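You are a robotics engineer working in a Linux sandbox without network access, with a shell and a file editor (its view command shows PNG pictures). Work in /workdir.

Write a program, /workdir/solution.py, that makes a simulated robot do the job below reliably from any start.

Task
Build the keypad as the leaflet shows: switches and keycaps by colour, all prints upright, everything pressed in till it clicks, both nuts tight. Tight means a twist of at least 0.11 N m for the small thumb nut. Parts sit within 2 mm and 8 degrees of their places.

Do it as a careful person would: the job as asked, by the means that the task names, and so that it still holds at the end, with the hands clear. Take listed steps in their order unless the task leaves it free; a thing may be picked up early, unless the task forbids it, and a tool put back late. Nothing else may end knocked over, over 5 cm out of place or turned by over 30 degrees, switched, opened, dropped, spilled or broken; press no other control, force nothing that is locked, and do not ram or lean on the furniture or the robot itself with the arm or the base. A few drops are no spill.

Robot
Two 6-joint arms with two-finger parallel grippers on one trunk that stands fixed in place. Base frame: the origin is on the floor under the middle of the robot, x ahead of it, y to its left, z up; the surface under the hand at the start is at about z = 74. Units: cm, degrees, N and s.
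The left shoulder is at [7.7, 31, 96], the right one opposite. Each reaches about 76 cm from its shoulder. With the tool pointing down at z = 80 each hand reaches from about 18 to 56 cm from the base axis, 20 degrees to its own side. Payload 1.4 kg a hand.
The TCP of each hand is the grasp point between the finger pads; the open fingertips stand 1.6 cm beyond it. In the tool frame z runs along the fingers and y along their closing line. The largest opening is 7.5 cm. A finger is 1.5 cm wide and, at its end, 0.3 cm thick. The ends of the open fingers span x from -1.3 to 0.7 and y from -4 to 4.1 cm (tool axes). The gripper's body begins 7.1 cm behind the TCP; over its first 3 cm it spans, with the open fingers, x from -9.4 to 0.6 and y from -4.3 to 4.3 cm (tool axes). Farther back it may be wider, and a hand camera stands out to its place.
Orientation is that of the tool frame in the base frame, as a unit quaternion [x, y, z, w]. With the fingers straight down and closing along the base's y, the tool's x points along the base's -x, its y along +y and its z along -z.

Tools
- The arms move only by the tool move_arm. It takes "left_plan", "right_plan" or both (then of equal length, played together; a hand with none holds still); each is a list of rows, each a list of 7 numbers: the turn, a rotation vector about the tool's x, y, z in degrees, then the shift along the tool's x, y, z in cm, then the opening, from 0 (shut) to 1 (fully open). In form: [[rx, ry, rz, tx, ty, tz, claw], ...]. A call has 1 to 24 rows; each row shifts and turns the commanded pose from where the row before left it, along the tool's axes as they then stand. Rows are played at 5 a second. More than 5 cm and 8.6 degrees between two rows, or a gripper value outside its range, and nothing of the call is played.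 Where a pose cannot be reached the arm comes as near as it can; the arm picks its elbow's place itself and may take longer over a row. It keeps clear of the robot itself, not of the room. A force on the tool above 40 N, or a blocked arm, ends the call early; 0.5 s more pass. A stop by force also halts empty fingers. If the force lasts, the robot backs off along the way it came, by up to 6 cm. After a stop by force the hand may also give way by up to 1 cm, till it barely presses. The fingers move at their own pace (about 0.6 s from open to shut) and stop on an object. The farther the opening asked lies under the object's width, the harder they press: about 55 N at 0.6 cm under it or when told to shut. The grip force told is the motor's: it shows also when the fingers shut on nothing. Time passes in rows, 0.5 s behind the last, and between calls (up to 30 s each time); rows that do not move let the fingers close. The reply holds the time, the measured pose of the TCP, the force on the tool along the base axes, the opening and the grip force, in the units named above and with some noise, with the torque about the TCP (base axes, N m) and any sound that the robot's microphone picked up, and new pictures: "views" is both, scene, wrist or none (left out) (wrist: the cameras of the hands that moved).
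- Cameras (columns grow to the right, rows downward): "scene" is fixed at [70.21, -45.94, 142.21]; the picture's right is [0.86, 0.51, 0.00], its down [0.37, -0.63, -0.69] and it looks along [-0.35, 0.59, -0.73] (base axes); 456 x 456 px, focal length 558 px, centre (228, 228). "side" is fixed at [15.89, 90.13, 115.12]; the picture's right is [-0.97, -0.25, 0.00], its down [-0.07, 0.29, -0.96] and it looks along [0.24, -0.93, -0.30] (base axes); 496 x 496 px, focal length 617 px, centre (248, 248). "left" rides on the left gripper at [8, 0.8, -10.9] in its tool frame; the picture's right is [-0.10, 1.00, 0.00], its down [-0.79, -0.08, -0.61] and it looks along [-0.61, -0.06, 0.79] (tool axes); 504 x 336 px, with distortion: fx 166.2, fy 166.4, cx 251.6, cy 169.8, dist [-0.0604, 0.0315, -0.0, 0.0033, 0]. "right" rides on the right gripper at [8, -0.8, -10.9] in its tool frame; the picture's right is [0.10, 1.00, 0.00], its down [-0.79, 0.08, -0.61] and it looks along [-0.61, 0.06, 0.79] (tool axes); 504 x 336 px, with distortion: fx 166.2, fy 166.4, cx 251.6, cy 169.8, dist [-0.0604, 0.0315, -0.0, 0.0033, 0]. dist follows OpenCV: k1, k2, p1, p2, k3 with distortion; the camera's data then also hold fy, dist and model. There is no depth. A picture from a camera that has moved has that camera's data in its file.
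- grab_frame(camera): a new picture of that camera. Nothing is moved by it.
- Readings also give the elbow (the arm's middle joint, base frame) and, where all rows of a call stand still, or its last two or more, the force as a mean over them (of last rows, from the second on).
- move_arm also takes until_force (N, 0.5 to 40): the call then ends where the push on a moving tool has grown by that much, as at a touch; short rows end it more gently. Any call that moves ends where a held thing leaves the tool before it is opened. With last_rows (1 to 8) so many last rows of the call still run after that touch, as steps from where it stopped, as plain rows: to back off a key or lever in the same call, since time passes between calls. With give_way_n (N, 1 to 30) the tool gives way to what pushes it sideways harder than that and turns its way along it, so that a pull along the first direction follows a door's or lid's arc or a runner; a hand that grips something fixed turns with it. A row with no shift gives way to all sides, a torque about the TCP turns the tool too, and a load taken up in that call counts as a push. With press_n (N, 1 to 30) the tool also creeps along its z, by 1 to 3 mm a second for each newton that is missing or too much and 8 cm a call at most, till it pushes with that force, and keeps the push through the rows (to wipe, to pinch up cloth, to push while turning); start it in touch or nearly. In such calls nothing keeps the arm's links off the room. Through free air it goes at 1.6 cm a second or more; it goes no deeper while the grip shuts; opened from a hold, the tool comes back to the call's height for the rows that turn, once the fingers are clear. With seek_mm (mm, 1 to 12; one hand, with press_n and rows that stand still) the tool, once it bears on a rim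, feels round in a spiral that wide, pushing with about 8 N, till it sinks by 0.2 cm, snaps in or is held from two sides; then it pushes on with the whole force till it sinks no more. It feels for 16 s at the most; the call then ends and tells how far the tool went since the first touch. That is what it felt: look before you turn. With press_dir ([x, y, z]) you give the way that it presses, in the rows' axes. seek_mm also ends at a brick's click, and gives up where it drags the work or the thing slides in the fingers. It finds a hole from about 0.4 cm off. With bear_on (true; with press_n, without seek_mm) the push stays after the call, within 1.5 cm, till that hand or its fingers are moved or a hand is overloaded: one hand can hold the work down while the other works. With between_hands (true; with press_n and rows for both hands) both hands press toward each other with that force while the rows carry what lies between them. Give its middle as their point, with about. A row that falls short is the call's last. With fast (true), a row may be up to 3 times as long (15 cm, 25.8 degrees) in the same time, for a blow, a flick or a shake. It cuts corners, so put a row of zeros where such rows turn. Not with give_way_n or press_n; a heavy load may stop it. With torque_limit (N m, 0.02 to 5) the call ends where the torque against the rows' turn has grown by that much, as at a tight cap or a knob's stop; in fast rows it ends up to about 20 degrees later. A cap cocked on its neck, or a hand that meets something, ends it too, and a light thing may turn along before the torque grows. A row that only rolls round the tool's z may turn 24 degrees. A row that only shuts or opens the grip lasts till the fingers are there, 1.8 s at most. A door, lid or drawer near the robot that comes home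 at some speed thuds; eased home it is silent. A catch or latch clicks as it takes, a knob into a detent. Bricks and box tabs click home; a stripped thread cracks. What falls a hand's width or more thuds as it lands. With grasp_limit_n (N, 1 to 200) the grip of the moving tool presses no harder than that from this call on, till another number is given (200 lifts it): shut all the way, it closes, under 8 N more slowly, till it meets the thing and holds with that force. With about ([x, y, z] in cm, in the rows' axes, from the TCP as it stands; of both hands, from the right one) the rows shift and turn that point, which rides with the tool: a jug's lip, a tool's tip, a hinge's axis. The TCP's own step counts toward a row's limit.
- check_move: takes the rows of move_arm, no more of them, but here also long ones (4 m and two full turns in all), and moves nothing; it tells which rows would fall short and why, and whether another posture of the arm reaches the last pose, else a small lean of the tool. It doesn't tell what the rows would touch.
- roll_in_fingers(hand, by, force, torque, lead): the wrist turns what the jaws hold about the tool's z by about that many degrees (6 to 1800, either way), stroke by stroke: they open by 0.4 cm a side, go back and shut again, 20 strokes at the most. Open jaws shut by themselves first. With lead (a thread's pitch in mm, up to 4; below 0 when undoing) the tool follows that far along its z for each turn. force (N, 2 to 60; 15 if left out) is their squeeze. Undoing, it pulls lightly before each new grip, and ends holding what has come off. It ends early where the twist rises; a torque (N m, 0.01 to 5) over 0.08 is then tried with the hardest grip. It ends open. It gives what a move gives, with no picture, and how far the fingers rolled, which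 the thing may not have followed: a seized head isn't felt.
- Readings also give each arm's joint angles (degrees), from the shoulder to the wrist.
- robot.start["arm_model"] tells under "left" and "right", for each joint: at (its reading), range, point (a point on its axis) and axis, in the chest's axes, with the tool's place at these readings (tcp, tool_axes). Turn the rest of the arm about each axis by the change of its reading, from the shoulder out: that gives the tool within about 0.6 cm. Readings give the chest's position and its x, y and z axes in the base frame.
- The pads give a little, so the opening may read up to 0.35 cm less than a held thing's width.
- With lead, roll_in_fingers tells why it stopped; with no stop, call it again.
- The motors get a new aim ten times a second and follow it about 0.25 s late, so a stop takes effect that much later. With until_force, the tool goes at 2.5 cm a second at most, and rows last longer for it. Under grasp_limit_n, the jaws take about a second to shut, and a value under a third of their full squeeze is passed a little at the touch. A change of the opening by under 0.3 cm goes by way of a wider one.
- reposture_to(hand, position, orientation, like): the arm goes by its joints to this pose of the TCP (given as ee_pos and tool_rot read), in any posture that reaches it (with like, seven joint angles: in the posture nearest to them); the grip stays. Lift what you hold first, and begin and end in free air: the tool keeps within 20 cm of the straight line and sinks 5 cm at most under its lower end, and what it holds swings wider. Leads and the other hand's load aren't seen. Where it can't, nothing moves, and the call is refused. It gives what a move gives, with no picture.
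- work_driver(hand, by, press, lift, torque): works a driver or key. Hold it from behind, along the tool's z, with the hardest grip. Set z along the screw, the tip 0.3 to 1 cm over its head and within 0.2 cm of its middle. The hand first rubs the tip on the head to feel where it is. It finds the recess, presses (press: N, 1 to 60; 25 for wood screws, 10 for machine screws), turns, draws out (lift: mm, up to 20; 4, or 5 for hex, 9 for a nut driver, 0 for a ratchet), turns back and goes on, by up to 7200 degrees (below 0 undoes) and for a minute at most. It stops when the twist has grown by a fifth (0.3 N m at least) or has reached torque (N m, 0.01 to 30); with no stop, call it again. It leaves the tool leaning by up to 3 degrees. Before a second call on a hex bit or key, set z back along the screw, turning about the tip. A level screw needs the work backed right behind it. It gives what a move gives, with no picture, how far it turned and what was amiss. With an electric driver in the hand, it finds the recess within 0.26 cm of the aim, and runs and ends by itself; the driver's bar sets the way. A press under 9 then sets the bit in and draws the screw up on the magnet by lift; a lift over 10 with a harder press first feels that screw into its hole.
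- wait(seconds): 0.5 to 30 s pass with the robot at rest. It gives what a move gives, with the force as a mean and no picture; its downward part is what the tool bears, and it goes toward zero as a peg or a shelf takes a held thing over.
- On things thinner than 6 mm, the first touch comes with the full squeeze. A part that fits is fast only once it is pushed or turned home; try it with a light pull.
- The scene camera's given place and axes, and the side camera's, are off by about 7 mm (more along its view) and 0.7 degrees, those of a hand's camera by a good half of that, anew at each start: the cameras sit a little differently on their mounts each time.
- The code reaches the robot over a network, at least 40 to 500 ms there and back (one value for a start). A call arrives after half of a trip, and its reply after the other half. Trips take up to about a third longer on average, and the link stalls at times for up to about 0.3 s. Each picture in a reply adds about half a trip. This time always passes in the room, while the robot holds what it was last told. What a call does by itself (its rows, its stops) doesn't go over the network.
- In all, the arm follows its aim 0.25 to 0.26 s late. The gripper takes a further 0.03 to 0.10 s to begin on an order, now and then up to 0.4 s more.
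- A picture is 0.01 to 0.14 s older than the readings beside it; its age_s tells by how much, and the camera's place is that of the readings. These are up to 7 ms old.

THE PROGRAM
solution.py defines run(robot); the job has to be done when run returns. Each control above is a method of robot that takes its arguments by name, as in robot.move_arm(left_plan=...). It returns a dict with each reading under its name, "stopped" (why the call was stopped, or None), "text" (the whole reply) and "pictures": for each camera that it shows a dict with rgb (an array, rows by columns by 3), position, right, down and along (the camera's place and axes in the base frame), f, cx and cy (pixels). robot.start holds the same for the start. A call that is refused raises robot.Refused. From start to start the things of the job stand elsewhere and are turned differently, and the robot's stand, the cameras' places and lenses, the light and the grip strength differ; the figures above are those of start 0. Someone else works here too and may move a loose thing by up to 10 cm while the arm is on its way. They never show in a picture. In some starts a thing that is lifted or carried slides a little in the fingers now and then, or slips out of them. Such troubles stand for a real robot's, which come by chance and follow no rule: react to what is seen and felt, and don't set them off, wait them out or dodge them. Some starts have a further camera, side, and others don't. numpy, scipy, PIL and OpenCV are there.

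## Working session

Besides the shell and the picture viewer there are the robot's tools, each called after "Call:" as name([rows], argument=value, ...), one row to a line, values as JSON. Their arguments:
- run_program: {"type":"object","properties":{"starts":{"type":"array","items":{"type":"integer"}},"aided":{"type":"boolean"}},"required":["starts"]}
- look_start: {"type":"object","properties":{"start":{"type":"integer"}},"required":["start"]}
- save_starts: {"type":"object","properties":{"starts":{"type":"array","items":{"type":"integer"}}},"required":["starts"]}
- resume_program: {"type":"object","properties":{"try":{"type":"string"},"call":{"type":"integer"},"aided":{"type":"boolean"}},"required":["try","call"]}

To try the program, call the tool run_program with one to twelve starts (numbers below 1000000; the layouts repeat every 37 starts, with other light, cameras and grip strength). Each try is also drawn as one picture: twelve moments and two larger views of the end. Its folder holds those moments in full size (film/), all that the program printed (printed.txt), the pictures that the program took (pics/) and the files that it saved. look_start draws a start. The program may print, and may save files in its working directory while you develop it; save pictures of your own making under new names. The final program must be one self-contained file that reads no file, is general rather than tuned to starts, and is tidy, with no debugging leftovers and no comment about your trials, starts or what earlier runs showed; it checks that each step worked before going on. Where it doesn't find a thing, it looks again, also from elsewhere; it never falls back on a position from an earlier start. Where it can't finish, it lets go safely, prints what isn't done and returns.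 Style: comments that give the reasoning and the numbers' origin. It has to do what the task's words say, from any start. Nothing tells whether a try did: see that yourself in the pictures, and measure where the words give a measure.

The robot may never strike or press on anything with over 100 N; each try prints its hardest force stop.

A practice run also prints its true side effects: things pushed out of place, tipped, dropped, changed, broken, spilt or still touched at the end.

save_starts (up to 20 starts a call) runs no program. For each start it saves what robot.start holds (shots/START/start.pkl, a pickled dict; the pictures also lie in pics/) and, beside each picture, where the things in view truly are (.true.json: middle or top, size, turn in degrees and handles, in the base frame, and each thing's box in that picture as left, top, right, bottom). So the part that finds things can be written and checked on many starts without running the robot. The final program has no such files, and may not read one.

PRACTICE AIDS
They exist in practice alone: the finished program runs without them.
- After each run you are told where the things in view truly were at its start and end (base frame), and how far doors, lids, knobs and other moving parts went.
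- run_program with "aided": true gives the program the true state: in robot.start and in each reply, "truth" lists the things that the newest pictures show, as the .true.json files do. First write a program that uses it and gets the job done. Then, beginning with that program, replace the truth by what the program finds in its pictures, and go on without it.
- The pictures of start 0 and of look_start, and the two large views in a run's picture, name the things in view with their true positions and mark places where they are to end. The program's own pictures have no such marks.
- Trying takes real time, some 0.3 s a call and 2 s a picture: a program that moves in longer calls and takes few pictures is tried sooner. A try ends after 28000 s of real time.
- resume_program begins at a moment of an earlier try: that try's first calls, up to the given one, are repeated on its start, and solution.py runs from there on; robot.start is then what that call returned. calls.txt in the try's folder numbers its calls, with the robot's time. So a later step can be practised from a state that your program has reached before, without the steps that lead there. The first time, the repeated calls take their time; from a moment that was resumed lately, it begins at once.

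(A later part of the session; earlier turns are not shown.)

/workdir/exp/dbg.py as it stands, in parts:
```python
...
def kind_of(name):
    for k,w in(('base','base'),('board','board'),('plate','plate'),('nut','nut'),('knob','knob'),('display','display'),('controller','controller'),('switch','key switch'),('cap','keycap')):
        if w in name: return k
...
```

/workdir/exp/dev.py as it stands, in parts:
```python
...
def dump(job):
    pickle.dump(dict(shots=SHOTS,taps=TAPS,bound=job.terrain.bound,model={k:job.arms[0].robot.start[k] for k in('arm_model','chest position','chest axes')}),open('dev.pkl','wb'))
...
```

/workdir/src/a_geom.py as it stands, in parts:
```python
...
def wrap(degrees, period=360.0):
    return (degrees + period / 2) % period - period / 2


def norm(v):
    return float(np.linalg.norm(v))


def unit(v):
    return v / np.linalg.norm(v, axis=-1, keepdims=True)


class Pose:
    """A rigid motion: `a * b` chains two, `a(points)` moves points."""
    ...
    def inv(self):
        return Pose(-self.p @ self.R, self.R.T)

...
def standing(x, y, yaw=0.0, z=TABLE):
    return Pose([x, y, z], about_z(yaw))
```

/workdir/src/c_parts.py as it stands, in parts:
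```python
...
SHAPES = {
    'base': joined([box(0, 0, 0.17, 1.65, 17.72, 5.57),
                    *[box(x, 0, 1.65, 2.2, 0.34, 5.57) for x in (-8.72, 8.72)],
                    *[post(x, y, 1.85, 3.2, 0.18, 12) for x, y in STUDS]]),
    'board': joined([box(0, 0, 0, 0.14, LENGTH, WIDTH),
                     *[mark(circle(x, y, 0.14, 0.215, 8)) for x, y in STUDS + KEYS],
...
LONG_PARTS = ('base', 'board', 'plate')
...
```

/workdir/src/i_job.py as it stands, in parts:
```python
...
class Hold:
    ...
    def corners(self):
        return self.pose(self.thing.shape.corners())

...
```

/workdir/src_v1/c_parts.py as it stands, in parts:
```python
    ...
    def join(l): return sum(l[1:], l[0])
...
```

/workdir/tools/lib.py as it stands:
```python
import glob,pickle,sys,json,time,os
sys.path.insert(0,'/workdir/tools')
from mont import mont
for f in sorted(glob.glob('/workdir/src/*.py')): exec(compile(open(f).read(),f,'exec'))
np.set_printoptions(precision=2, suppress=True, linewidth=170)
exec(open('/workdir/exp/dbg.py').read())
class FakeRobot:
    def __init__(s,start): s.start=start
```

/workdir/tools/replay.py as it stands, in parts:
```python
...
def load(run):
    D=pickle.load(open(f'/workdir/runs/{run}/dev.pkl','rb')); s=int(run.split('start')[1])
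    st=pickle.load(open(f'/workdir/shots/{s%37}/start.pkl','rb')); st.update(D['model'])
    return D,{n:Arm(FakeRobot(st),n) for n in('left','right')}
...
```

```bash
cd /workdir/tools; cat > errs.py <<'E'
"""estimate error of held part relative to the pad, at the last look before taps"""
from replay import *
def rows(run):
  for d in sorted(glob.glob(f'/workdir/runs/{run}_start*')):
    D,arms=load(d.split('/')[-1]); prev=None; seen=0
    for i,S in enumerate(D['shots']):
        if not S['hold']: seen=0; continue
        tool=Pose(*S['pose'])*Pose(*S['mount']).inv(); kind,col=S['hold'][:2]; P=tool*Pose(*S['hold'][2:])
        pad=[Pose(p,R) for k,c,p,R,*_ in S['things'] if k=='base']; T=S['truth']; B=[t for t in T if t['name']=='keypad base']
        if not pad or not B or kind in LONG_PARTS: continue
        rel=pad[0].inv()*P
        if abs(rel.p[1])>2.5 or abs(rel.p[0])>8.5 or rel.p[2]>5.6: continue
        Bp=standing(*B[0]['centre'][:2],B[0]['yaw']); C=[t for t in T if kind_of(t['name'])==kind and t['foot_top_z'][0]>76.6 and norm(Bp.inv()(t['centre'])[:2]-rel.p[:2])<1.2]
        if not C: continue
        t=max(C,key=lambda t:t['foot_top_z'][0]); h=SHAPES[kind].corners()[:,2].max(); true=Bp.inv()(t['centre']); est=rel([0,0,h/2])
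        Rt=pad[0].R.T@tool.R; y=Rt[:,1]*[1,1,0]; y=unit(y); x=np.cross(y,[0,0,-1.]); A=np.c_[x,y,[0,0,1]]
        seen+=1
        yield dict(run=d.split('/')[-1],i=i,n=S['n'],kind=kind,col=col,e=(true-est)@A,ep=true-est,lean=-np.degrees(np.arcsin(Rt[:,2]@x)),tilt=t['tilt'],etilt=rel.tilt,k=seen,hold=S['hold'][2],yaw=B[0]['yaw'],at=rel.p,h=t['foot_top_z'][1]-t['foot_top_z'][0])
if __name__=='__main__':
    R=[r for run in sys.argv[1:] for r in rows(run)]; pickle.dump(R,open('/tmp/errs.pkl','wb'))
    for kind in ('nut','display','controller','switch','cap','knob'):
        Q=[r for r in R if r['kind']==kind and r['k']==1]; E=np.array([r['e'] for r in Q])
        print(kind,len(Q),'median',np.median(E,0),'sd',E.std(0),'tilt',np.percentile([r['tilt'] for r in Q],[50,90]),'h',np.median([r['h'] for r in Q]),SHAPES[kind].corners()[:,2].max())
        if kind in('knob','cap'): print('   ',' '.join(f"{r['run'][9:]}:L{r['lean']:.0f}:{r['e'][0]:.2f},{r['e'][1]:.2f},{r['e'][2]:.2f},t{r['tilt']}" for r in Q))
E
OMP_NUM_THREADS=1 python errs.py 025
```

```text
nut 24 median [ 0.05 -0.01  0.07] sd [0.1  0.05 0.07] tilt [1. 1.] h 1.1000000000000085 1.02
display 12 median [-0.   -0.04  0.08] sd [0.08 0.06 0.08] tilt [1. 1.] h 1.3499999999999943 1.22
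controller 33 median [-0.04 -0.02  0.08] sd [0.12 0.07 0.1 ] tilt [1.  1.8] h 1.6000000000000085 1.47
switch 23 median [ 0.05 -0.05  0.1 ] sd [0.08 0.07 0.07] tilt [1. 1.] h 1.5 1.5
cap 37 median [ 0.01 -0.03  0.04] sd [0.16 0.07 0.36] tilt [1. 1.] h 1.1000000000000085 1.07
    14:L0:-0.03,-0.04,0.07,t0 14:L-1:-0.33,-0.10,-0.13,t1 14:L9:0.00,-0.11,0.03,t2 17:L15:0.07,0.16,0.05,t1 17:L8:-0.13,-0.05,0.00,t1 19:L8:-0.11,0.01,0.03,t1 19:L8:-0.09,0.06,0.08,t1 19:L8:-0.10,0.07,0.00,t1 22:L7:-0.04,-0.16,-0.04,t1 22:L1:0.06,0.05,0.13,t1 22:L-0:0.62,0.08,-0.12,t1 22:L0:0.32,0.01,1.18,t1 24:L0:-0.04,-0.01,0.18,t1 24:L1:-0.08,-0.03,0.09,t1 24:L1:-0.13,0.05,-0.06,t1 24:L1:-0.05,-0.07,0.03,t0 24:L1:-0.07,0.04,0.10,t1 28:L16:0.15,-0.01,0.05,t1 28:L8:-0.02,-0.10,0.01,t1 28:L1:0.01,-0.06,0.05,t0 28:L0:0.07,-0.01,0.16,t0 47:L1:0.04,-0.06,0.07,t1 47:L-1:0.04,-0.11,-0.02,t5 47:L0:0.28,-0.08,1.18,t1 47:L0:0.29,-0.09,1.23,t1 47:L0:0.30,-0.03,1.13,t1 47:L1:0.03,-0.06,0.13,t1 47:L-1:-0.01,-0.05,0.04,t1 53:L-0:0.02,0.03,0.00,t0 53:L0:0.01,-0.01,0.10,t0 71:L17:0.03,-0.06,0.12,t1 71:L1:0.05,-0.09,0.00,t2 71:L0:0.06,-0.10,0.03,t1 74:L9:0.04,-0.00,-0.03,t1 74:L0:0.01,0.05,-0.00,t0 81:L16:0.08,0.05,0.03,t1 81:L17:-0.13,-0.03,-0.17,t1
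knob 24 median [ 0.02 -0.04  0.1 ] sd [0.09 0.07 0.16] tilt [1. 1.] h 1.5 1.33
    14:L-0:-0.05,0.06,-0.05,t1 14:L-0:-0.06,0.07,0.08,t1 17:L-0:0.10,-0.15,0.40,t1 17:L-0:-0.00,-0.05,0.11,t1 19:L24:-0.10,0.10,0.06,t1 19:L-0:-0.01,0.10,0.15,t1 19:L-0:0.16,-0.15,0.35,t1 22:L0:0.08,0.05,0.31,t0 22:L8:-0.02,-0.04,0.13,t1 24:L-1:0.11,-0.02,0.14,t1 24:L-1:0.04,-0.04,-0.03,t1 28:L16:-0.01,-0.08,0.02,t1 28:L0:0.05,-0.06,0.29,t1 28:L-0:-0.11,-0.06,-0.06,t0 47:L24:-0.02,-0.04,0.05,t1 47:L0:-0.01,-0.03,0.08,t0 53:L0:0.12,0.03,0.17,t1 53:L-0:0.03,-0.08,0.02,t1 53:L-0:-0.05,-0.02,0.04,t1 71:L24:0.12,-0.09,0.02,t0 71:L-0:0.30,-0.06,0.65,t1 71:L-0:0.08,-0.01,0.26,t1 74:L24:0.07,-0.08,0.11,t1 81:L16:0.02,-0.10,0.09,t1
```

```bash
cd /workdir/tools; cat > u5.py <<'E'
from replay import *
R=pickle.load(open('/tmp/errs.pkl','rb')); last=None
for r in R:
    if r['kind'] in sys.argv[1:] and r['k']==1:
        if r['run']!=last: D=pickle.load(open(f"/workdir/runs/{r['run']}/dev.pkl",'rb')); last=r['run']
        T=D['shots'][r['i']]['truth']; t=[t for t in T if kind_of(t['name'])==r['kind'] and r['col'] in t['name']]
        s=[t for t in T if t['name']==r['col']+' key switch']
        print(r['run'][9:],r['col'][:2],r['n'],'yaw',round(wrap(t[0]['yaw']-r['yaw'])) if t else None,'L%.0f'%r['lean'],'sw %.1f'%(s[0]['foot_top_z'][0]-74) if s else '',end=' | ')
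E
OMP_NUM_THREADS=1 python u5.py cap controller display; echo; cd ..; grep -v lowered runs/025_start28/log.txt | sed -n '/PART green cap/,$p' | cut -c1-110 | sed -n '8,22p'; grep -v lowered runs/025_start53/log.txt | sed -n '/PART controller/,$p' | grep -v "tap aim\|pad \[\|in hand" | cut -c1-130 | head -32; grep heard runs/025_start53/texts.txt | cut -c1-60 | tr '\n' ' '
```

```text
14 na 360 yaw None L8  | 14 pu 391 yaw 0 L0  | 14 bl 492 yaw 0 L0 sw 2.0 | 14 bl 581 yaw -4 L-1 sw 2.0 | 14 gr 650 yaw -1 L9 sw 2.1 | 17 na 362 yaw None L-1  | 17 pu 394 yaw 1 L1  | 17 bl 514 yaw 1 L15 sw 2.0 | 17 gr 537 yaw 1 L8 sw 2.0 | 19 na 499 yaw None L7  | 19 pu 570 yaw 1 L8  | 19 bl 920 yaw 1 L8 sw 2.0 | 19 bl 1115 yaw -1 L8 sw 2.0 | 19 gr 1135 yaw 0 L8 sw 2.0 | 22 na 350 yaw None L0  | 22 pu 374 yaw -1 L0  | 22 pu 417 yaw 179 L-16  | 22 pu 452 yaw -180 L-15  | 22 bl 548 yaw 0 L7 sw 2.0 | 22 gr 588 yaw -1 L1 sw 2.0 | 22 gr 630 yaw -5 L-0 sw 3.8 | 22 gr 655 yaw 88 L0 sw 5.1 | 24 na 380 yaw None L-1  | 24 pu 418 yaw -1 L1  | 24 pu 461 yaw 0 L-1  | 24 pu 484 yaw 0 L1  | 24 pu 520 yaw 1 L-1  | 24 pu 540 yaw -180 L0  | 24 pu 583 yaw -180 L-1  | 24 pu 607 yaw 0 L1  | 24 bl 848 yaw 1 L0 sw 2.0 | 24 gr 884 yaw 0 L1 sw 2.0 | 24 gr 1077 yaw 0 L1 sw 2.0 | 24 gr 1275 yaw 0 L1 sw 2.0 | 24 gr 1436 yaw -1 L1 sw 2.0 | 28 na 383 yaw None L0  | 28 pu 415 yaw 1 L25  | 28 bl 523 yaw 1 L16 sw 2.0 | 28 gr 546 yaw 1 L8 sw 2.0 | 28 gr 742 yaw 0 L1 sw 2.0 | 28 gr 942 yaw 0 L0 sw 2.0 | 47 na 372 yaw None L-0  | 47 pu 437 yaw 0 L8  | 47 pu 481 yaw -8 L8  | 47 pu 509 yaw -1 L8  | 47 bl 635 yaw 0 L1 sw 2.0 | 47 bl 672 yaw 1 L-1 sw 3.4 | 47 bl 863 yaw 0 L0 sw 5.0 | 47 bl 1057 yaw 0 L0 sw 5.3 | 47 bl 1251 yaw -1 L0 sw 5.0 | 47 gr 1429 yaw 0 L1 sw 2.0 | 47 gr 1467 yaw 2 L-1 sw 3.8 | 53 na 377 yaw None L8  | 53 pu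 428 yaw -1 L-0  | 53 pu 463 yaw 0 L-1  | 53 pu 486 yaw 1 L0  | 53 pu 598 yaw 1 L0  | 53 bl 694 yaw 0 L-0 sw 2.0 | 53 gr 714 yaw 0 L0 sw 2.0 | 71 na 342 yaw None L0  | 71 na 388 yaw None L-0  | 71 pu 433 yaw 0 L1  | 71 pu 477 yaw -1 L1  | 71 pu 496 yaw -180 L1  | 71 pu 536 yaw -180 L-1  | 71 pu 554 yaw 0 L1  | 71 pu 588 yaw 0 L-1  | 71 bl 688 yaw 1 L17 sw 2.0 | 71 bl 884 yaw 0 L1 sw 2.0 | 71 gr 1042 yaw 1 L0 sw 2.0 | 74 na 336 yaw None L8  | 74 pu 393 yaw -2 L1  | 74 pu 458 yaw -1 L-8  | 74 pu 482 yaw -1 L-8  | 74 pu 516 yaw 0 L-8  | 74 pu 541 yaw -180 L0  | 74 bl 633 yaw -3 L9 sw 2.0 | 74 gr 719 yaw -1 L0 sw 2.0 | 81 na 395 yaw None L16  | 81 pu 425 yaw 0 L0  | 81 bl 547 yaw 0 L16 sw 2.0 | 81 gr 678 yaw 0 L17 sw 2.0 | 
   ref aim [0. 0.] at [-0.01  0.   -0.26] F 2.50 
   press short 0.23 F [-1.  -0.4  6.2] 
   tap aim [0.05 0.  ] at [-0.04  0.05 -0.14] F 6.50 
   press short 0.22 F [-0.7 -0.4  5.5] 
   tap aim [ 0.08 -0.05] at [ 0.    0.07 -0.13] F 3.10 
   press short 0.21 F [-0.5  0.   5.7] 
   tap aim [ 0.05 -0.1 ] at [-0.08 -0.02 -0.15] F 4.10 
   press short 0.20 F [0.9 0.1 7.2] 
   tap aim [ 0.1  -0.08] at [-0.04 -0.03 -0.14] F 4.20 
   press short 0.20 F [ 0.  -0.2  7.4] 
   tap aim [ 0.13 -0.05] at [ 0.03  0.01 -0.14] F 3.80 
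   press short 0.20 F [-0.3 -0.5  6.5] 
   tap aim [ 0.1 -0.1] at [ 0.04  0.03 -0.15] F 3.40 
   press short 0.20 F [-0.3  0.1  7.8] 
   tap aim [ 0.08 -0.12] at [-0.04 -0.03 -0.12] F 4.10 
PART controller [50.96 16.86 73.99 yaw -7.6 tilt 0.1] votes [3.84 0.41] [n 396 t 766 real 1748 cpu 52]
  plan controller cost 0.08 left 90 0 (0, 0, 0) direct
  identify controller -> controller 1.20 votes [4.5  0.48]
  grip 0.00  off [ 0.02  0.15 -0.04] F [ 0.7 -1.2 -0.7]
  TROUBLE the jaws did not close on the controller as they should [n 408 t 781 real 1765 cpu 53]
  NOT THERE controller [50.91 16.86 73.99 yaw -8.3 tilt 0.1] {'base': (0.96, 221)}
  adopt controller [44.83 22.63 74.00 yaw 164.7 tilt 0.0] 0.96
PART controller [44.83 22.63 74.00 yaw 164.7 tilt 0.0] votes [0. 0.] [n 412 t 787 real 1771 cpu 53]
  plan controller cost 0.03 left 90 0 (0, 0, 0) direct
  identify controller -> controller 1.30 votes [0.1  0.67]
  TROUBLE the print of the controller points another way [n 416 t 792 real 1779 cpu 54]
PART controller [44.82 22.62 74.00 yaw 163.0 tilt 0.0] votes [0.1  0.67] [n 417 t 794 real 1781 cpu 54]
  plan controller cost 0.00 left 0 0 (0, 0, 0) direct
  identify controller -> controller 0.74 votes [0.18 0.74]
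  grip 1.71  off [-0.17  0.04 -0.03] F [0.  0.7 1.1]
   ref aim [-0.35 -0.03] at [-0.33 -0.03 -0.11] F 4.20 
   press short -0.01 F [ 0.3 -0.1  7.2] heard: snap
  IN controller left residual [-0.02  0.06  0.11] [ 0.02  0.06 -0.11] [n 439 t 824 real 1835 cpu 55]
   poke 7 [-0.02 -0.14  0.03] F [ 0.  -0.9  8.4] heard: snap
  TRUTH [('purple controller module', [2.3, 1.4], 2.0, 0, 0)] base [37.1 12.3] -86
  TROUBLE the controller does not click [n 449 t 835 real 1856 cpu 55]
PART controller [38.39 11.13 76.12 yaw -84.6 tilt 0.1] votes [-0.3 -0. ] [n 449 t 835 real 1856 cpu 55]
  plan controller cost 2.51 left 180 0 (0, 0, 0) ('via', '[44.00 22.20 74.00 yaw -150.0 tilt 0.0]', 'left', 90, 0, 0)
  identify controller -> controller 0.61 votes [-0.3 -0. ]
  grip 1.71  off [-0.08  0.02 -0.04] F [ 1.3 -1.2  0.8]
  set down [44.49 22.33 73.88 yaw -150.3 tilt 1.1] [n 466 t 857 real 1892 cpu 58]
PART controller [44.49 22.33 74.00 yaw -150.3 tilt 0.0] votes [-0.  -0.3] [n 469 t 860 real 1896 cpu 58]
  plan controller cost 0.00 left 90 0 (0, 0, 0) direct
  identify controller -> controller 1.36 votes [0.01 0.79]
  TROUBLE the print of the controller points another way [n 473 t 866 real 1904 cpu 60]
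PART controller [45.06 22.46 74.00 yaw -148.0 tilt 0.0] votes [0.01 0.79] [n 474 t 867 real 1906 cpu 60]
  plan controller cost 0.00 left 0 0 (0, 0, 0) direct
384 752.9 move_arm ['heard: snap'] 386 755.4 move_arm ['heard: pop'] 393 763.0 move_arm ['heard: snap'] 435 817.2 move_arm ['heard: pop'] 439 823.7 move_arm ['heard: snap'] 441 826.2 move_arm ['heard: pop'] 446 831.9 move_arm ['heard: snap'] 448 834.2 move_arm ['heard: pop'] 612 1075.7 move_arm ['heard: snap'] 614 1078.2 move_arm ['heard: pop'] 619 1084.0 move_arm ['heard: snap'] 621 1086.3 move_arm ['heard: pop'] 654 1130.9 move_arm ['heard: snap'] 678 1163.2 move_arm ['heard: snap'] 699 1191.7 move_arm ['heard: snap'] 727 1231.2 move_arm ['heard: snap'] 778 1302.1 move_arm ['heard: snap'] 805 1340.1 move_arm ['heard: snap'] 
```

```bash
cd /workdir; ls; wc -l src/*.py exp/*.py; cat build.sh; cat exp/dev.py; cat exp/k2.py
```

```text
__pycache__
build.sh
exp
pics
runs
shots
solution.py
src
src_v1
start0
tools
v
   106 src/a_geom.py
    88 src/b_shapes.py
    93 src/c_parts.py
   151 src/d_shot.py
   251 src/e_arm.py
   205 src/f_world.py
   204 src/fa_find.py
    68 src/fb_terrain.py
   180 src/g_plan.py
   203 src/h_bench.py
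   457 src/i_job.py
    16 exp/b1.py
    50 exp/base.py
    34 exp/d1.py
    16 exp/dbg.py
    34 exp/dev.py
    19 exp/e1.py
    28 exp/e2.py
    28 exp/e3.py
     2 exp/k1.py
     2 exp/k2.py
    23 exp/kin.py
    80 exp/p0.py
    20 exp/p1.py
    18 exp/p2.py
    18 exp/p3.py
    36 exp/p4.py
    19 exp/p5.py
    19 exp/p6.py
    71 exp/p7.py
    17 exp/p7a.py
    81 exp/p8.py
    32 exp/p9.py
    22 exp/q1.py
  2691 total
#!/bin/bash
# dev build: ./build.sh [extra files]; final build: ./build.sh final
cd /workdir
if [ "$1" = final ]; then cat $(ls src/*.py | LC_ALL=C sort) | grep -v '#D$' > solution.py
else cat $(ls src/*.py | LC_ALL=C sort) exp/dbg.py exp/dev.py "$@" > solution.py; fi
python -m py_compile solution.py
class Counted:
    def __init__(s,r): s.r=r; s.n=0; s.start=r.start; s.Refused=r.Refused; s.truth=r.start.get('truth'); s.time=0
    def __getattr__(s,k):
        f=getattr(s.r,k)
        def g(**kw):
            rep=f(**kw); s.n+=1; s.time=rep.get('time_s',s.time)
            if rep.get('truth'): s.truth=rep['truth']
            x=[l for l in rep['text'].split('\n') if not l.startswith(('left_','right_','time','chest','truth','stops so'))and l and l not in('taken','every row is in reach') and 'joints allow' not in l]
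            if x: open('texts.txt','a').write(f"{s.n} {s.time} {k} {x}"[:600]+'\n')
            if rep.get('stopped') or k!='check_move' and 'out of reach' in rep['text']: say('  !!',s.n,x)
            return rep
        return g
SHOTS=[]; TAPS=[]; T0=time.time(); START=int(os.getcwd().split('start')[-1]) if 'start' in os.getcwd() else 0
def clock(job): r=job.arms[0].robot; return f'[n {r.n} t {r.time:.0f} real {time.time()-T0:.0f} cpu {time.process_time():.0f}]'
def heard(arm): return ' '.join(l for l in arm.reply['text'].split('\n') if 'heard' in l)
def P2(P): return (P.p.copy(),P.R.copy())
def keep(job,shot,fits):
    a=shot.arm; h=getattr(job,'hold',None)
    SHOTS.append(dict(n=a.robot.n,arm=a.name,png=cv2.imencode('.png',shot.rgb.astype(np.uint8))[1],pose=P2(shot.pose),mount=P2(a.mount),read=P2(shot.read),joints=shot.joints,slip=shot.slip,errors=a.errors.copy(),table=a.table_colour,
        opening=shot.opening,focal=shot.focal,centre=shot.centre,lens=shot.lens,things=[(t.kind,t.colour,*P2(t.pose),t.votes.copy(),[round(f.share,2) for s,u,f in fits if u is t and s is shot]) for t in job.world.things],
        hold=h and (h.thing.kind,h.thing.colour,*P2(h.pose)),placed=list(PLACED),truth=a.robot.truth))
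    if len(SHOTS)%10==0: dump(job)
PLACED=[]
def dump(job):
    pickle.dump(dict(shots=SHOTS,taps=TAPS,bound=job.terrain.bound,model={k:job.arms[0].robot.start[k] for k in('arm_model','chest position','chest axes')}),open('dev.pkl','wb'))
def after(job,arm,thing,seat):
    if thing: PLACED.append((thing.kind,thing.colour,*P2(seat)))
    if not arm.robot.truth: return
    job.look(arm,job.pad); T=arm.robot.truth; B=[t for t in T if t['name']=='keypad base']
    if B:
        B=standing(*B[0]['centre'][:2],B[0]['yaw']); rel=[(t['name'],B.inv()(t['centre'])[:2].round(1).tolist(),round(t['foot_top_z'][0]-74,2),round(wrap(t['yaw']-B.yaw)),t['tilt']) for t in T[1:] if norm(B.inv()(t['centre'])[:2]-seat.p[:2])<1 and (thing is None and 'nut' in t['name'] or thing and kind_of(t['name'])==thing.kind)]
        say('  TRUTH',rel,'base',B.p[:2],round(B.yaw))
SKIP=lambda kind,colour:False
def skip(job,kind,colour): return SKIP(kind,colour)
def SKIP(kind,colour):
    return kind in('switch','cap') and colour not in('blue','green')
```

```bash
cd /workdir; cat src/i_job.py
```

```text
# ---------------------------------------------------------------- the job

# The leaflet's steps: what goes where.
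STEPS = [('board', 'green', (0, 0)), ('plate', 'white', (0, 0)), *[('nut', 'brass', place) for place in STUDS],
         ('display', 'navy', WINDOWS['display']), ('controller', 'purple', WINDOWS['controller']),
         *[(kind, colour, place) for kind in ('switch', 'cap') for colour, place in zip(KEY_COLOURS, KEYS)],
         *[('knob', 'black', place) for place in SHAFTS]]


SINK = 0.1              # cm by which the soft arm reads too low under the push of a tap


class Hold:
    """A part in a hand. `pose` is the part's, print upright, in tool axes."""

    def __init__(self, grasp, thing, pose):
        self.grasp, self.arm, self.thing, self.pose = grasp, grasp.arm, thing, pose
        self.spec = SPECS[thing.kind]

    @property
    def firm(self):
        return -0.45 < self.arm.opening - self.grasp.width < 0.2    # the pads give by up to 0.35 cm

    @property
    def corners(self):
        return self.pose(self.thing.shape.corners())

    def fit(self, shot):
        """The part's pose in a picture. The pads fix all but its place between them and its turn about
        their closing line; a wide fit is believed only if it explains clearly more. A small part's
        size tells too little of its distance, so its height in the jaws is left to be felt."""
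        shot = copy.copy(shot)
        shot.pose = self.arm.mount
        if self.thing.kind not in LONG_PARTS:
            near, wide = [0.02, 0.015, 0.03, 0.3, 0.05, 0.03], [0.04, 0.12, 0.05, 0.4, 0.06, 0.03]
        else:
            near = [0.02, 0.04, 0.03, 0.3, 0.05, 0.12]
            wide = [0.15, 0.15, 0.1, 0.4, 0.3, 0.4] if self.grasp.rough else [0.04, 0.12, 0.05, 0.4, 0.06, 0.3]
        best, pads = Fit([shot], self.thing.shape, self.pose, near, 4.5), Pose([0, 0, TIP - 0.3])
        first = best  #D
        for swing in (0, -10, 10, -20, 20, -30, 30):
            if not swing or best.share < 0.55:
                fit = Fit([shot], self.thing.shape, pads * Pose(R=about_y(swing)) * pads.inv() * self.pose, wide, 9)
                if fit.count > 1.2 * best.count + 5:
                    best = fit
        d = best.pose.minus(self.pose); say('  in hand', 'WIDE' if best is not first else '', float(first.share), float(best.share), best.count, np.degrees(d[:3]), d[3:])  #D
        return best


class Hole:
    """What is known of where a hole truly is, as odds for its offset from where the pictures put it."""

    OFFSETS = np.moveaxis(np.mgrid[-0.45:0.46:0.025, -0.45:0.46:0.025], 0, -1)

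    def __init__(self, play):
        far = np.linalg.norm(self.OFFSETS, axis=2)
        self.play, self.odds = play, np.exp(-0.5 * (far / 0.08) ** 2) + 0.05 * np.exp(-0.5 * (far / 0.2) ** 2)

    def missed(self, offset):
        self.odds *= 1 - 0.8 * np.exp(-(np.linalg.norm(self.OFFSETS - offset[:2], axis=2) / self.play) ** 4)

    @property
    def best(self):
        """Where to aim, as taps scatter by 0.07 cm."""
        odds = ndimage.gaussian_filter(self.odds, 0.07 / 0.025)
        return np.r_[self.OFFSETS[np.unravel_index(np.argmax(odds), odds.shape)], 0]


class Job(Bench):

    def __init__(self, robot):
        super().__init__(robot)
        self.hold, self.todo = None, list(STEPS)

    def build(self):
        self.survey()
        for kind, colour, place in STEPS:
            if skip(self, kind, colour): continue  #D
            self.attempt(kind, colour, place)
            self.todo.pop(0)

    def attempt(self, kind, colour, place):
        try:
            self.install(kind, colour, Pose([*place, SPECS[kind].seat]))
            if kind == 'nut' and not skip(self, 'screw', colour):
                self.screw(place)
        except (Trouble, NotFound) as trouble:
            say('GAVE UP', kind, colour, trouble)
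            print('GAVE UP', kind, colour)
            if kind in LONG_PARTS: raise

    def install(self, kind, colour, seat):
        """Bring one part to its seat on the keypad, trying anew after whatever goes wrong."""
        for _ in range(8):
            try:
                self.find('base', None, self.pad.pose.p)
                target = self.pad.pose * seat
                thing = self.find(kind, colour, target.p)
                say('PART', thing.name, ps(thing.pose), 'votes', thing.votes, clock(self))  #D
                grasp, pose, final = Planner(self, thing).plan(target)
                turned_seat = self.pad.pose.inv() * pose
                self.pick(thing, grasp)
                if final:
                    return self.insert(turned_seat)
                self.set_down(pose)
            except Trouble as trouble:
                say('  TROUBLE', trouble, clock(self))  #D
                reason = trouble
                self.recover()
        raise Trouble(f'the {colour} {kind} would not go in: {reason}')

    def recover(self):
        """Get the hand into free air, and put back on the table what it still holds."""
        arm, hold = self.busy, self.hold
        if arm and arm.tool.p[2] < CRUISE - 3:
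            arm.shift([0, 0, 2.5], pace=1)
        if hold and arm.opening > 0.3:
            spot = Planner(self, hold.thing).spot(hold.grasp)
            with suppress(Trouble):
                self.set_down(spot or hold.thing.upright)
        if self.hold:
            self.wanted.append((hold.thing.kind, hold.thing.colour))
            self.clues[:0] = [arm.tool.p, hold.thing.pose.p]
            self.hold = None

    def lower(self, arm, goal):
        """Bring the fingers down to a pose. Friction holds the joints back, so the miss is taken out step by
        step. It would take a centimetre of command to turn them round, so from too low they come anew."""
        offset = np.zeros(6)
        for k in range(5):
            start = arm.chain.forward(arm.reach(goal))[0].nudged(offset)
            arm.follow(between(arm.aim, start.raised(1.5), 2) + [start.raised(0.6)])
            for gain in (0.8, 0.7, 0.7, 0.7, 0.7):
                miss = goal.minus(arm.tool)
                if gain < 0.8 and miss[5] > -0.08 - 0.02 * k:
                    break
                arm.shift(miss * [1, 1, 1, 1, 1, gain], pace=1)
            miss = goal.minus(arm.tool)
            say('  lowered', k, np.degrees(miss[:3]), miss[3:])  #D
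            if miss[5] < -0.5:
                raise Trouble('a finger stands on something')
            if miss[5] < 0.1 + 0.03 * k and norm(miss[3:5]) < 0.22 + 0.04 * k:
                return
            offset = (arm.aim.minus(start) + offset + 0.5 * miss) * [1, 1, 1, 1, 1, 0]
        raise Trouble('the fingers do not come to their place')

    def pick(self, thing, grasp):
        arm, planned = grasp.arm, thing.upright
        thing.failures.append(grasp.key)
        self.travel(arm, grasp.at(planned).raised(HOVER), grasp.opening)
        shot, shown = self.look(arm, thing)
        if not (grasp.blind(planned) or self.confirm(thing, shot, shown)):
            raise Trouble(f'the {thing.name} is not where it was')
        if norm(thing.upright.minus(planned)[:3]) > 0.5:
            thing.failures.pop()
            raise Trouble(f'the print of the {thing.name} points another way')
        goal = grasp.at(thing.upright)
        on_table = goal(hand_points(grasp.opening))[:, 2].min() < TABLE + 0.1
        self.lower(arm, goal.raised(0.3 * on_table))
        if on_table:
            arm.press(goal.p[2], 3)
        # The jaws centre the part and line it up with their pads.
        seen, usual = arm.tool.inv() * thing.upright, grasp.tool.inv()
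        hold = Hold(grasp, thing, Pose([seen.p[0], usual.p[1], seen.p[2]], usual.R))
        arm.grip(0, grasp_limit_n=200)
        say('  grip', arm.opening, 'table' if on_table else '', 'off', seen.p - usual.p, 'F', arm.force)  #D
        if not hold.firm:
            arm.grip(grasp.opening)
            thing.sure = False
            raise Trouble(f'the jaws did not close on the {thing.name} as they should')
        self.hold = hold
        self.world.drop(thing)
        self.wanted.remove((thing.kind, thing.colour))
        arm.move(goal.raised(HOVER), pace=1.5)
        if grasp.blind(planned):
            self.travel(arm, goal.moved([9, 0, 5]), load=hold.corners)
        self.check_hold(self.look(arm, load=self.load)[0])
        if thing.kind in LONG_PARTS:
            self.covered.append(thing.pose.p)   # it may have lain on other parts
        thing.failures.pop()

    @property
    def load(self):
        """The held part, as something that hides others."""
        return self.hold.thing.shape.hiding().at(self.hold.arm.tool * self.hold.pose)

    def check_hold(self, shot):
        """Measure the held part in a picture that has the bare table behind it."""
        hold = self.hold
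        fit = hold.fit(shot) if hold.firm else None
        shown = fit and fit.share > 0.42
        if shown:
            hold.pose = fit.pose
        if not shown or np.degrees(norm(hold.pose.minus(hold.grasp.tool.inv())[:3])) > 12:
            raise Trouble(f'the {hold.thing.name} has slipped')

    def carry(self, pose):
        """Take the held part to a pose."""
        self.travel(self.hold.arm, pose * self.hold.pose.inv(), load=self.hold.corners)
        if not self.hold.firm:
            raise Trouble(f'the {self.hold.thing.name} has slipped')

    def let_go(self):
        arm = self.hold.arm
        arm.ease()
        arm.grip(self.hold.grasp.width + 0.9)
        arm.move(arm.leant(arm.tool.raised(HOVER)), pace=1.5)
        self.hold = None

    def put_back(self, thing, pose):
        """List a part among those that lie about again."""
        thing.pose, thing.votes, thing.failures = pose, np.roll(thing.votes, -np.argmax(thing.votes)), []
        self.wanted.append((thing.kind, thing.colour))
        self.world.add(thing)

    def set_down(self, pose):
        hold, arm = self.hold, self.hold.arm
        goal = pose * hold.pose.inv()
        if not arm.solve(goal.raised(HOVER))[0]:
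            goal = hold.grasp.at(pose)      # the table will turn a part that hangs askew back
        self.travel(arm, goal.raised(HOVER), load=hold.corners)
        arm.move(goal.raised(0.5), pace=1.5)
        arm.press(goal.p[2], 2.5)
        left = arm.tool * hold.pose
        say('  set down', ps(left), clock(self))  #D
        self.let_go()
        self.put_back(hold.thing, standing(*left.p[:2], left.yaw, pose.p[2]))

    def insert(self, seat):
        """Put the held part into its seat, which is given in the keypad's axes."""
        hold, arm, spec = self.hold, self.hold.arm, self.hold.spec
        long, hole = hold.thing.kind in LONG_PARTS, Hole(spec.play)
        rim = seat.raised(spec.rim - spec.seat)
        aside = long
        for _ in range(5):
            if aside:
                # Beside the keypad the part hides none of it, and has the bare table behind it.
                across = 7.5 * np.sign(self.pad.pose.inv()(arm.shoulder)[1]) - seat.p[1]
                tool = self.pad.pose * rim.moved([0, across, 2.5]) * hold.pose.inv()
                self.carry(arm.leant(tool) * hold.pose)
                self.check_hold(self.look_at_pad())
            self.carry(self.pad.pose * rim.raised(1.2))
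            if not long:
                shot = self.look_at_pad()
                if norm(hold.fit(shot).pose.p - hold.pose.p) > 0.15 and not aside:
                    aside = True
                    continue
            # Long parts are found to go in 0.1 cm nearer to the camera than it tells.
            if self.tap(self.pad.pose * rim * hold.pose.inv() * Pose([0.1 * long, 0, 0]), hole):
                return self.finish(seat)
            arm.shift([0, 0, 2], pace=1)
            aside = True
        raise Trouble(f'the {hold.thing.name} finds no hole')

    def look_at_pad(self):
        shot, shown = self.look(self.hold.arm, self.pad, self.load)
        say('  pad', ps(self.pad.pose), shot.long.get('base'), 'slip', np.degrees(shot.slip[:3]), shot.slip[3:], clock(self))  #D
        if not shown:
            self.world.drop(self.pad)
            self.clues.insert(0, self.pad.pose.p)
            raise Trouble('the keypad is not where it was')
        return shot

    def tap(self, goal, hole):
        """Tap the part on the rim of its hole until it goes in. goal: the tool's pose with the part on
        the rim. Only the shoulder's joint lifts and drops it: the others stay put by their friction,
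        so the taps land within a millimetre of each other."""
        hold, arm, kind = self.hold, self.hold.arm, self.hold.thing.kind
        # The first tap is meant to miss, and tells the rim's height. A cap sinks too little to be judged by that.
        aim = hole.best if kind == 'cap' else self.pad.pose.R @ [0, -0.35, 0]
        level, far = None, True
        arm.sounds.append('')
        arm.move(goal.moved(aim).raised(0.7), pace=1)
        command = arm.reach(goal.moved(aim))
        # Degrees of that joint for 0.5 cm up and 0.6 cm down, and for its friction.
        rate = -arm.chain.forward(command)[1][5, 1]
        up, down = np.outer([-0.7 - 0.5 / rate, 0.8 + 0.6 / rate], np.eye(6)[1])
        for _ in range(13):
            for gain in (0.9, 0.6) if far else ():
                arm.play([command + up] * 2)
                miss = goal.moved(aim).minus(arm.tool)
                if norm(miss[3:5]) > 2:
                    raise Trouble(f'something holds the {hold.thing.name} back')
                command = command + gain * arm.correction(miss)
            if not arm.play([command + up, *np.linspace(command + up, command + down, 4)]) or not hold.firm:
                raise Trouble(f'the {hold.thing.name} has slipped')
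            landed = arm.tool.minus(goal)
            say('   tap' if level is not None else '   ref', 'aim', aim[:2], 'at', landed[3:], 'F', float(arm.force[2]), heard(arm))  #D
            TAPS.append((hold.thing.name, arm.name, goal.p, goal.R, landed, self.pad.pose.R, level is None, hold.pose.p, arm.mount.p))  #D
            rim = level or (np.clip(landed[5], -0.2, 0.3) if kind in LONG_PARTS else landed[5])
            sunk = landed[5] < (0.15 if kind == 'cap' else rim - 0.15)
            if arm.clicked or sunk and self.press_in(goal.p[2] + rim - (hold.spec.rim - hold.spec.seat)):
                TAPS.append('in')  #D
                return True
            hole.missed(landed[3:])
            far = level is None
            if far and kind not in LONG_PARTS:
                # A part that touches too early or too late lies elsewhere on the camera's line of sight.
                ray = goal(hold.pose.p) - goal(arm.mount.p)
                shift = ray / ray[2] * np.clip(rim + SINK, -0.5, 0.5)
                goal, hold.pose, rim = goal.moved(shift), hold.pose.moved(-shift @ goal.R), rim - shift[2]
                command = command + np.eye(6)[1] * -shift[2] / rate
            if not far:
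                miss = 0.4 * goal.moved(aim).minus(arm.tool) * [1, 1, 1, 1, 1, 0]
                command = command + arm.correction(miss + np.r_[0, 0, 0, hole.best - aim])
            level, aim = rim, hole.best
        return False

    def press_in(self, height):
        """Press lightly. The part is in if it clicks, or if the tool gets most of the way to this height."""
        arm, spec = self.hold.arm, self.hold.spec
        arm.press(max(height, arm.tool.p[2] - 1), 6)
        short = arm.tool.p[2] - height
        say('   press short', float(short), 'F', arm.force, heard(arm))  #D
        return arm.clicked or self.hold.thing.kind != 'cap' and short < 0.4 * (spec.rim - spec.seat)

    def finish(self, seat):
        """Let go of a part that is in, see that it is home, and make it one with the keypad."""
        thing, arm = self.hold.thing, self.hold.arm
        d = (arm.tool * self.hold.pose).minus(self.pad.pose * seat); say('  IN', thing.name, arm.name, 'residual', d[3:] @ arm.tool.R, d[3:] @ self.pad.pose.R, clock(self))  #D
        pose = Pose((arm.tool * self.hold.pose).p, (self.pad.pose * seat).R)
        self.let_go()
        shape = thing.shape.at(seat)
        if thing.kind in LONG_PARTS:
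            self.check_level(arm, thing, seat)
            self.pad.colour = thing.colour
            self.pad.shape = shape + (self.pad.shape if thing.kind == 'board' else self.pad.shape.hiding())
        elif thing.kind == 'nut' or arm.clicked or self.poke(arm, thing, pose):
            self.pad.shape += shape.hiding()
        else:
            after(self, arm, thing, seat)  #D
            self.put_back(thing, self.pad.pose * seat.raised(0.1))
            thing.votes = -0.3 * np.eye(len(thing.votes))[0]    # a catch takes only with the print upright
            raise Trouble(f'the {thing.name} does not click')
        after(self, arm, thing, seat)  #D

    def poke(self, arm, thing, pose):
        """Press on a part with the shut fingertips till it clicks. Out of the jaws it finds its own middle."""
        R = arm.tool.R
        top = pose([0, 0, thing.shape.corners()[:, 2].max()])
        goal = Pose(top - R @ [0.15 - np.clip(1.5 * R[2, 0], -0.35, 0.35), 0, TIP], R)      # by the tip's lower end
        arm.grip(0)
        self.lower(arm, goal.raised(0.5))
        for force in (7, 13, 20):
            arm.press(goal.p[2], force)
            say('   poke', force, goal.minus(arm.tool)[3:], 'F', arm.force, heard(arm))  #D
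            if arm.clicked:
                break
        arm.ease()
        arm.move(arm.leant(goal.raised(HOVER)), pace=1.5)
        return arm.clicked

    def check_level(self, arm, thing, seat):
        """Board and plate make no click, so a picture has to show that they are down on both studs.
        On a stud's tip they would be 1.3 cm higher there."""
        pose = self.pad.pose * seat
        shot = self.look(arm, load=thing.shape.hiding().at(pose))[0]
        fits = [Fit([shot], thing.shape, pose * Pose([0, 0, 0.65 * abs(ends)], about_y(5 * ends)), [0.05, 0.1, 0.05, 0.4, 0.4, 0.5], 6)
                for ends in (0, -1, 1)]
        fit = max(fits, key=lambda fit: fit.count * (1.2 if fit is fits[0] else 1))
        studs = np.c_[STUDS, [0, 0]]
        off = fit.pose(studs) - pose(studs)
        say('  level', [f.count for f in fits], float(fit.share), off.ravel())  #D
        if fit.share < 0.3 or np.linalg.norm(off, axis=1).max() > 0.7:
            self.put_back(thing, fit.pose)
            raise Trouble(f'the {thing.name} does not lie flat on its studs')

    def stroke(self, nut):
        """The longest row of grasps, clockwise, through which one hand can turn a nut."""
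        planner, rows = Planner(self, Thing('nut', nut, 'brass')), []
        planner.others = []
        for arm, lean in product(self.arms, (0, 8, 16, 24, 32)):
            ahead = round(arm.bearing(nut.p) - nut.yaw)
            grasps = [Grasp(arm, planner.spec.handle, ahead + heading, lean) for heading in range(120, -121, -8)]
            for fine, row in groupby(grasps, lambda grasp: planner.strain(grasp, nut) < 3.5):
                rows += [list(row)] if fine else []
        for row in sorted(rows, key=lambda row: -len(row) / (1 + row[0].lean / 25)):
            for part in (row, row[len(row) // 3:], row[:-len(row) // 3]):
                tools = [grasp.at(nut) for grasp in (part[0], part[len(part) // 2], part[-1])]
                if len(part) > 4 and self.allows(part[0].arm, tools[0].raised(HOVER), *tools):
                    return part
        raise Trouble('no hand can turn the nut')

    def screw(self, place):
        """Run a nut down its stud, stroke by stroke, and tighten it."""
        seat = Pose([*place, 2.65])     # halfway down; the fingers keep this height throughout
        grasps, turned = self.stroke(self.pad.pose * seat), 0
        arm, opening = grasps[0].arm, grasps[0].opening
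        say('SCREW', arm.name, grasps[0].lean, len(grasps) * 8, clock(self))  #D
        for _ in range(4):
            self.travel(arm, grasps[0].at(self.pad.pose * seat).raised(HOVER), opening)
            self.look(arm, self.pad)
            nut, offset = self.pad.pose * seat, np.zeros(3)
            path = [arm.reach(grasp.at(nut)) for grasp in grasps]
            free = [arm.chain.forward(joints)[0] for joints in path]
            pressing = [arm.chain.forward(joints + arm.lead(joints, 3))[0] for joints in path]
            self.lower(arm, grasps[0].at(nut))
            while turned < 4000:
                # The thread has 6 turns. For the first 5 a light grip, which slips at 0.12 N m, allows speed.
                gently = turned > 1800
                arm.grip(0, grasp_limit_n=200 if gently else 20)
                if abs(arm.opening - 1.5) > 0.3:
                    raise Trouble('the nut is not on its stud')
                poses = [pose.moved(offset) for pose in pressing]
                if gently:
                    poses = [half for a, b in zip(poses, poses[1:]) for half in (a.nudged(b.minus(a) / 2), b)]
                    if not arm.follow(poses, torque_limit=0.2):
                        break
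                elif not arm.follow(poses, fast=True):
                    break
                turned += 8 * (len(grasps) - 1)
                miss = grasps[-1].at(nut).minus(arm.tool); say('   turned', turned, 'w', arm.opening, miss[3:], float(np.degrees(miss[2])), 'T', arm.reply[arm.name + '_torque'], heard(arm), clock(self))  #D
                arm.claw = opening / FULL_OPENING
                arm.follow([free[-1].moved(offset)] * 2)
                arm.follow([pose.moved(offset) for pose in free[::-2] + free[:1]], fast=True)
                miss = grasps[0].at(nut).p - arm.tool.p
                say('   back', miss, 'offset', offset)  #D
                offset = np.clip(offset + 0.6 * miss, -0.6, 0.6)
                if abs(miss[2]) > 0.25:
                    arm.follow([free[0].moved(offset)])
            say('  stopped', turned, arm.reply['stopped'], 'T', arm.reply[arm.name + '_torque'], heard(arm), clock(self))  #D
            tight = 'torque' in str(arm.reply['stopped']) and self.twist(arm, nut, opening)
            arm.grip(opening)
            arm.shift([0, 0, HOVER], pace=1.5)
            after(self, arm, None, seat)  #D
            if tight:
                return
        raise Trouble('the nut does not get tight')

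    def twist(self, arm, nut, opening):
        """Take a new grip and twist slowly: a tight nut stops the wrist again at once."""
        start, axis = arm.aim, Pose(arm.aim(arm.tool.inv()(nut.p)))
        back = 16 if wrap(np.degrees(np.arctan2(-start.R[0, 1], start.R[1, 1])) - arm.bearing(start.p)) < 0 else 0
        turns = [axis * Pose(R=about_z(angle)) * axis.inv() * start for angle in range(back, back - 21, -2)]
        arm.grip(opening)
        arm.follow(turns[:1])
        arm.grip(0)
        arm.follow(turns, torque_limit=0.2)
        say('  twist', arm.reply['stopped'], 'T', arm.reply[arm.name + '_torque'], 'at', float(np.degrees(arm.read.minus(start)[2])), heard(arm))  #D
        return 'torque' in str(arm.reply['stopped'])


def run(robot):
    robot = Counted(robot)  #D
    job = Job(robot)
    try:
        job.build()
    except (Trouble, NotFound) as trouble:
        print(f'Not finished: {trouble}. Still to do:', ', '.join(f'{colour} {kind}' for kind, colour, _ in job.todo))
    except Exception as error:  #D
        import traceback; say('CRASH', traceback.format_exc()); print('CRASH', repr(error)[:100])  #D
    finally:  #D
        dump(job)  #D
    if job.busy:
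        job.park(job.busy)
```

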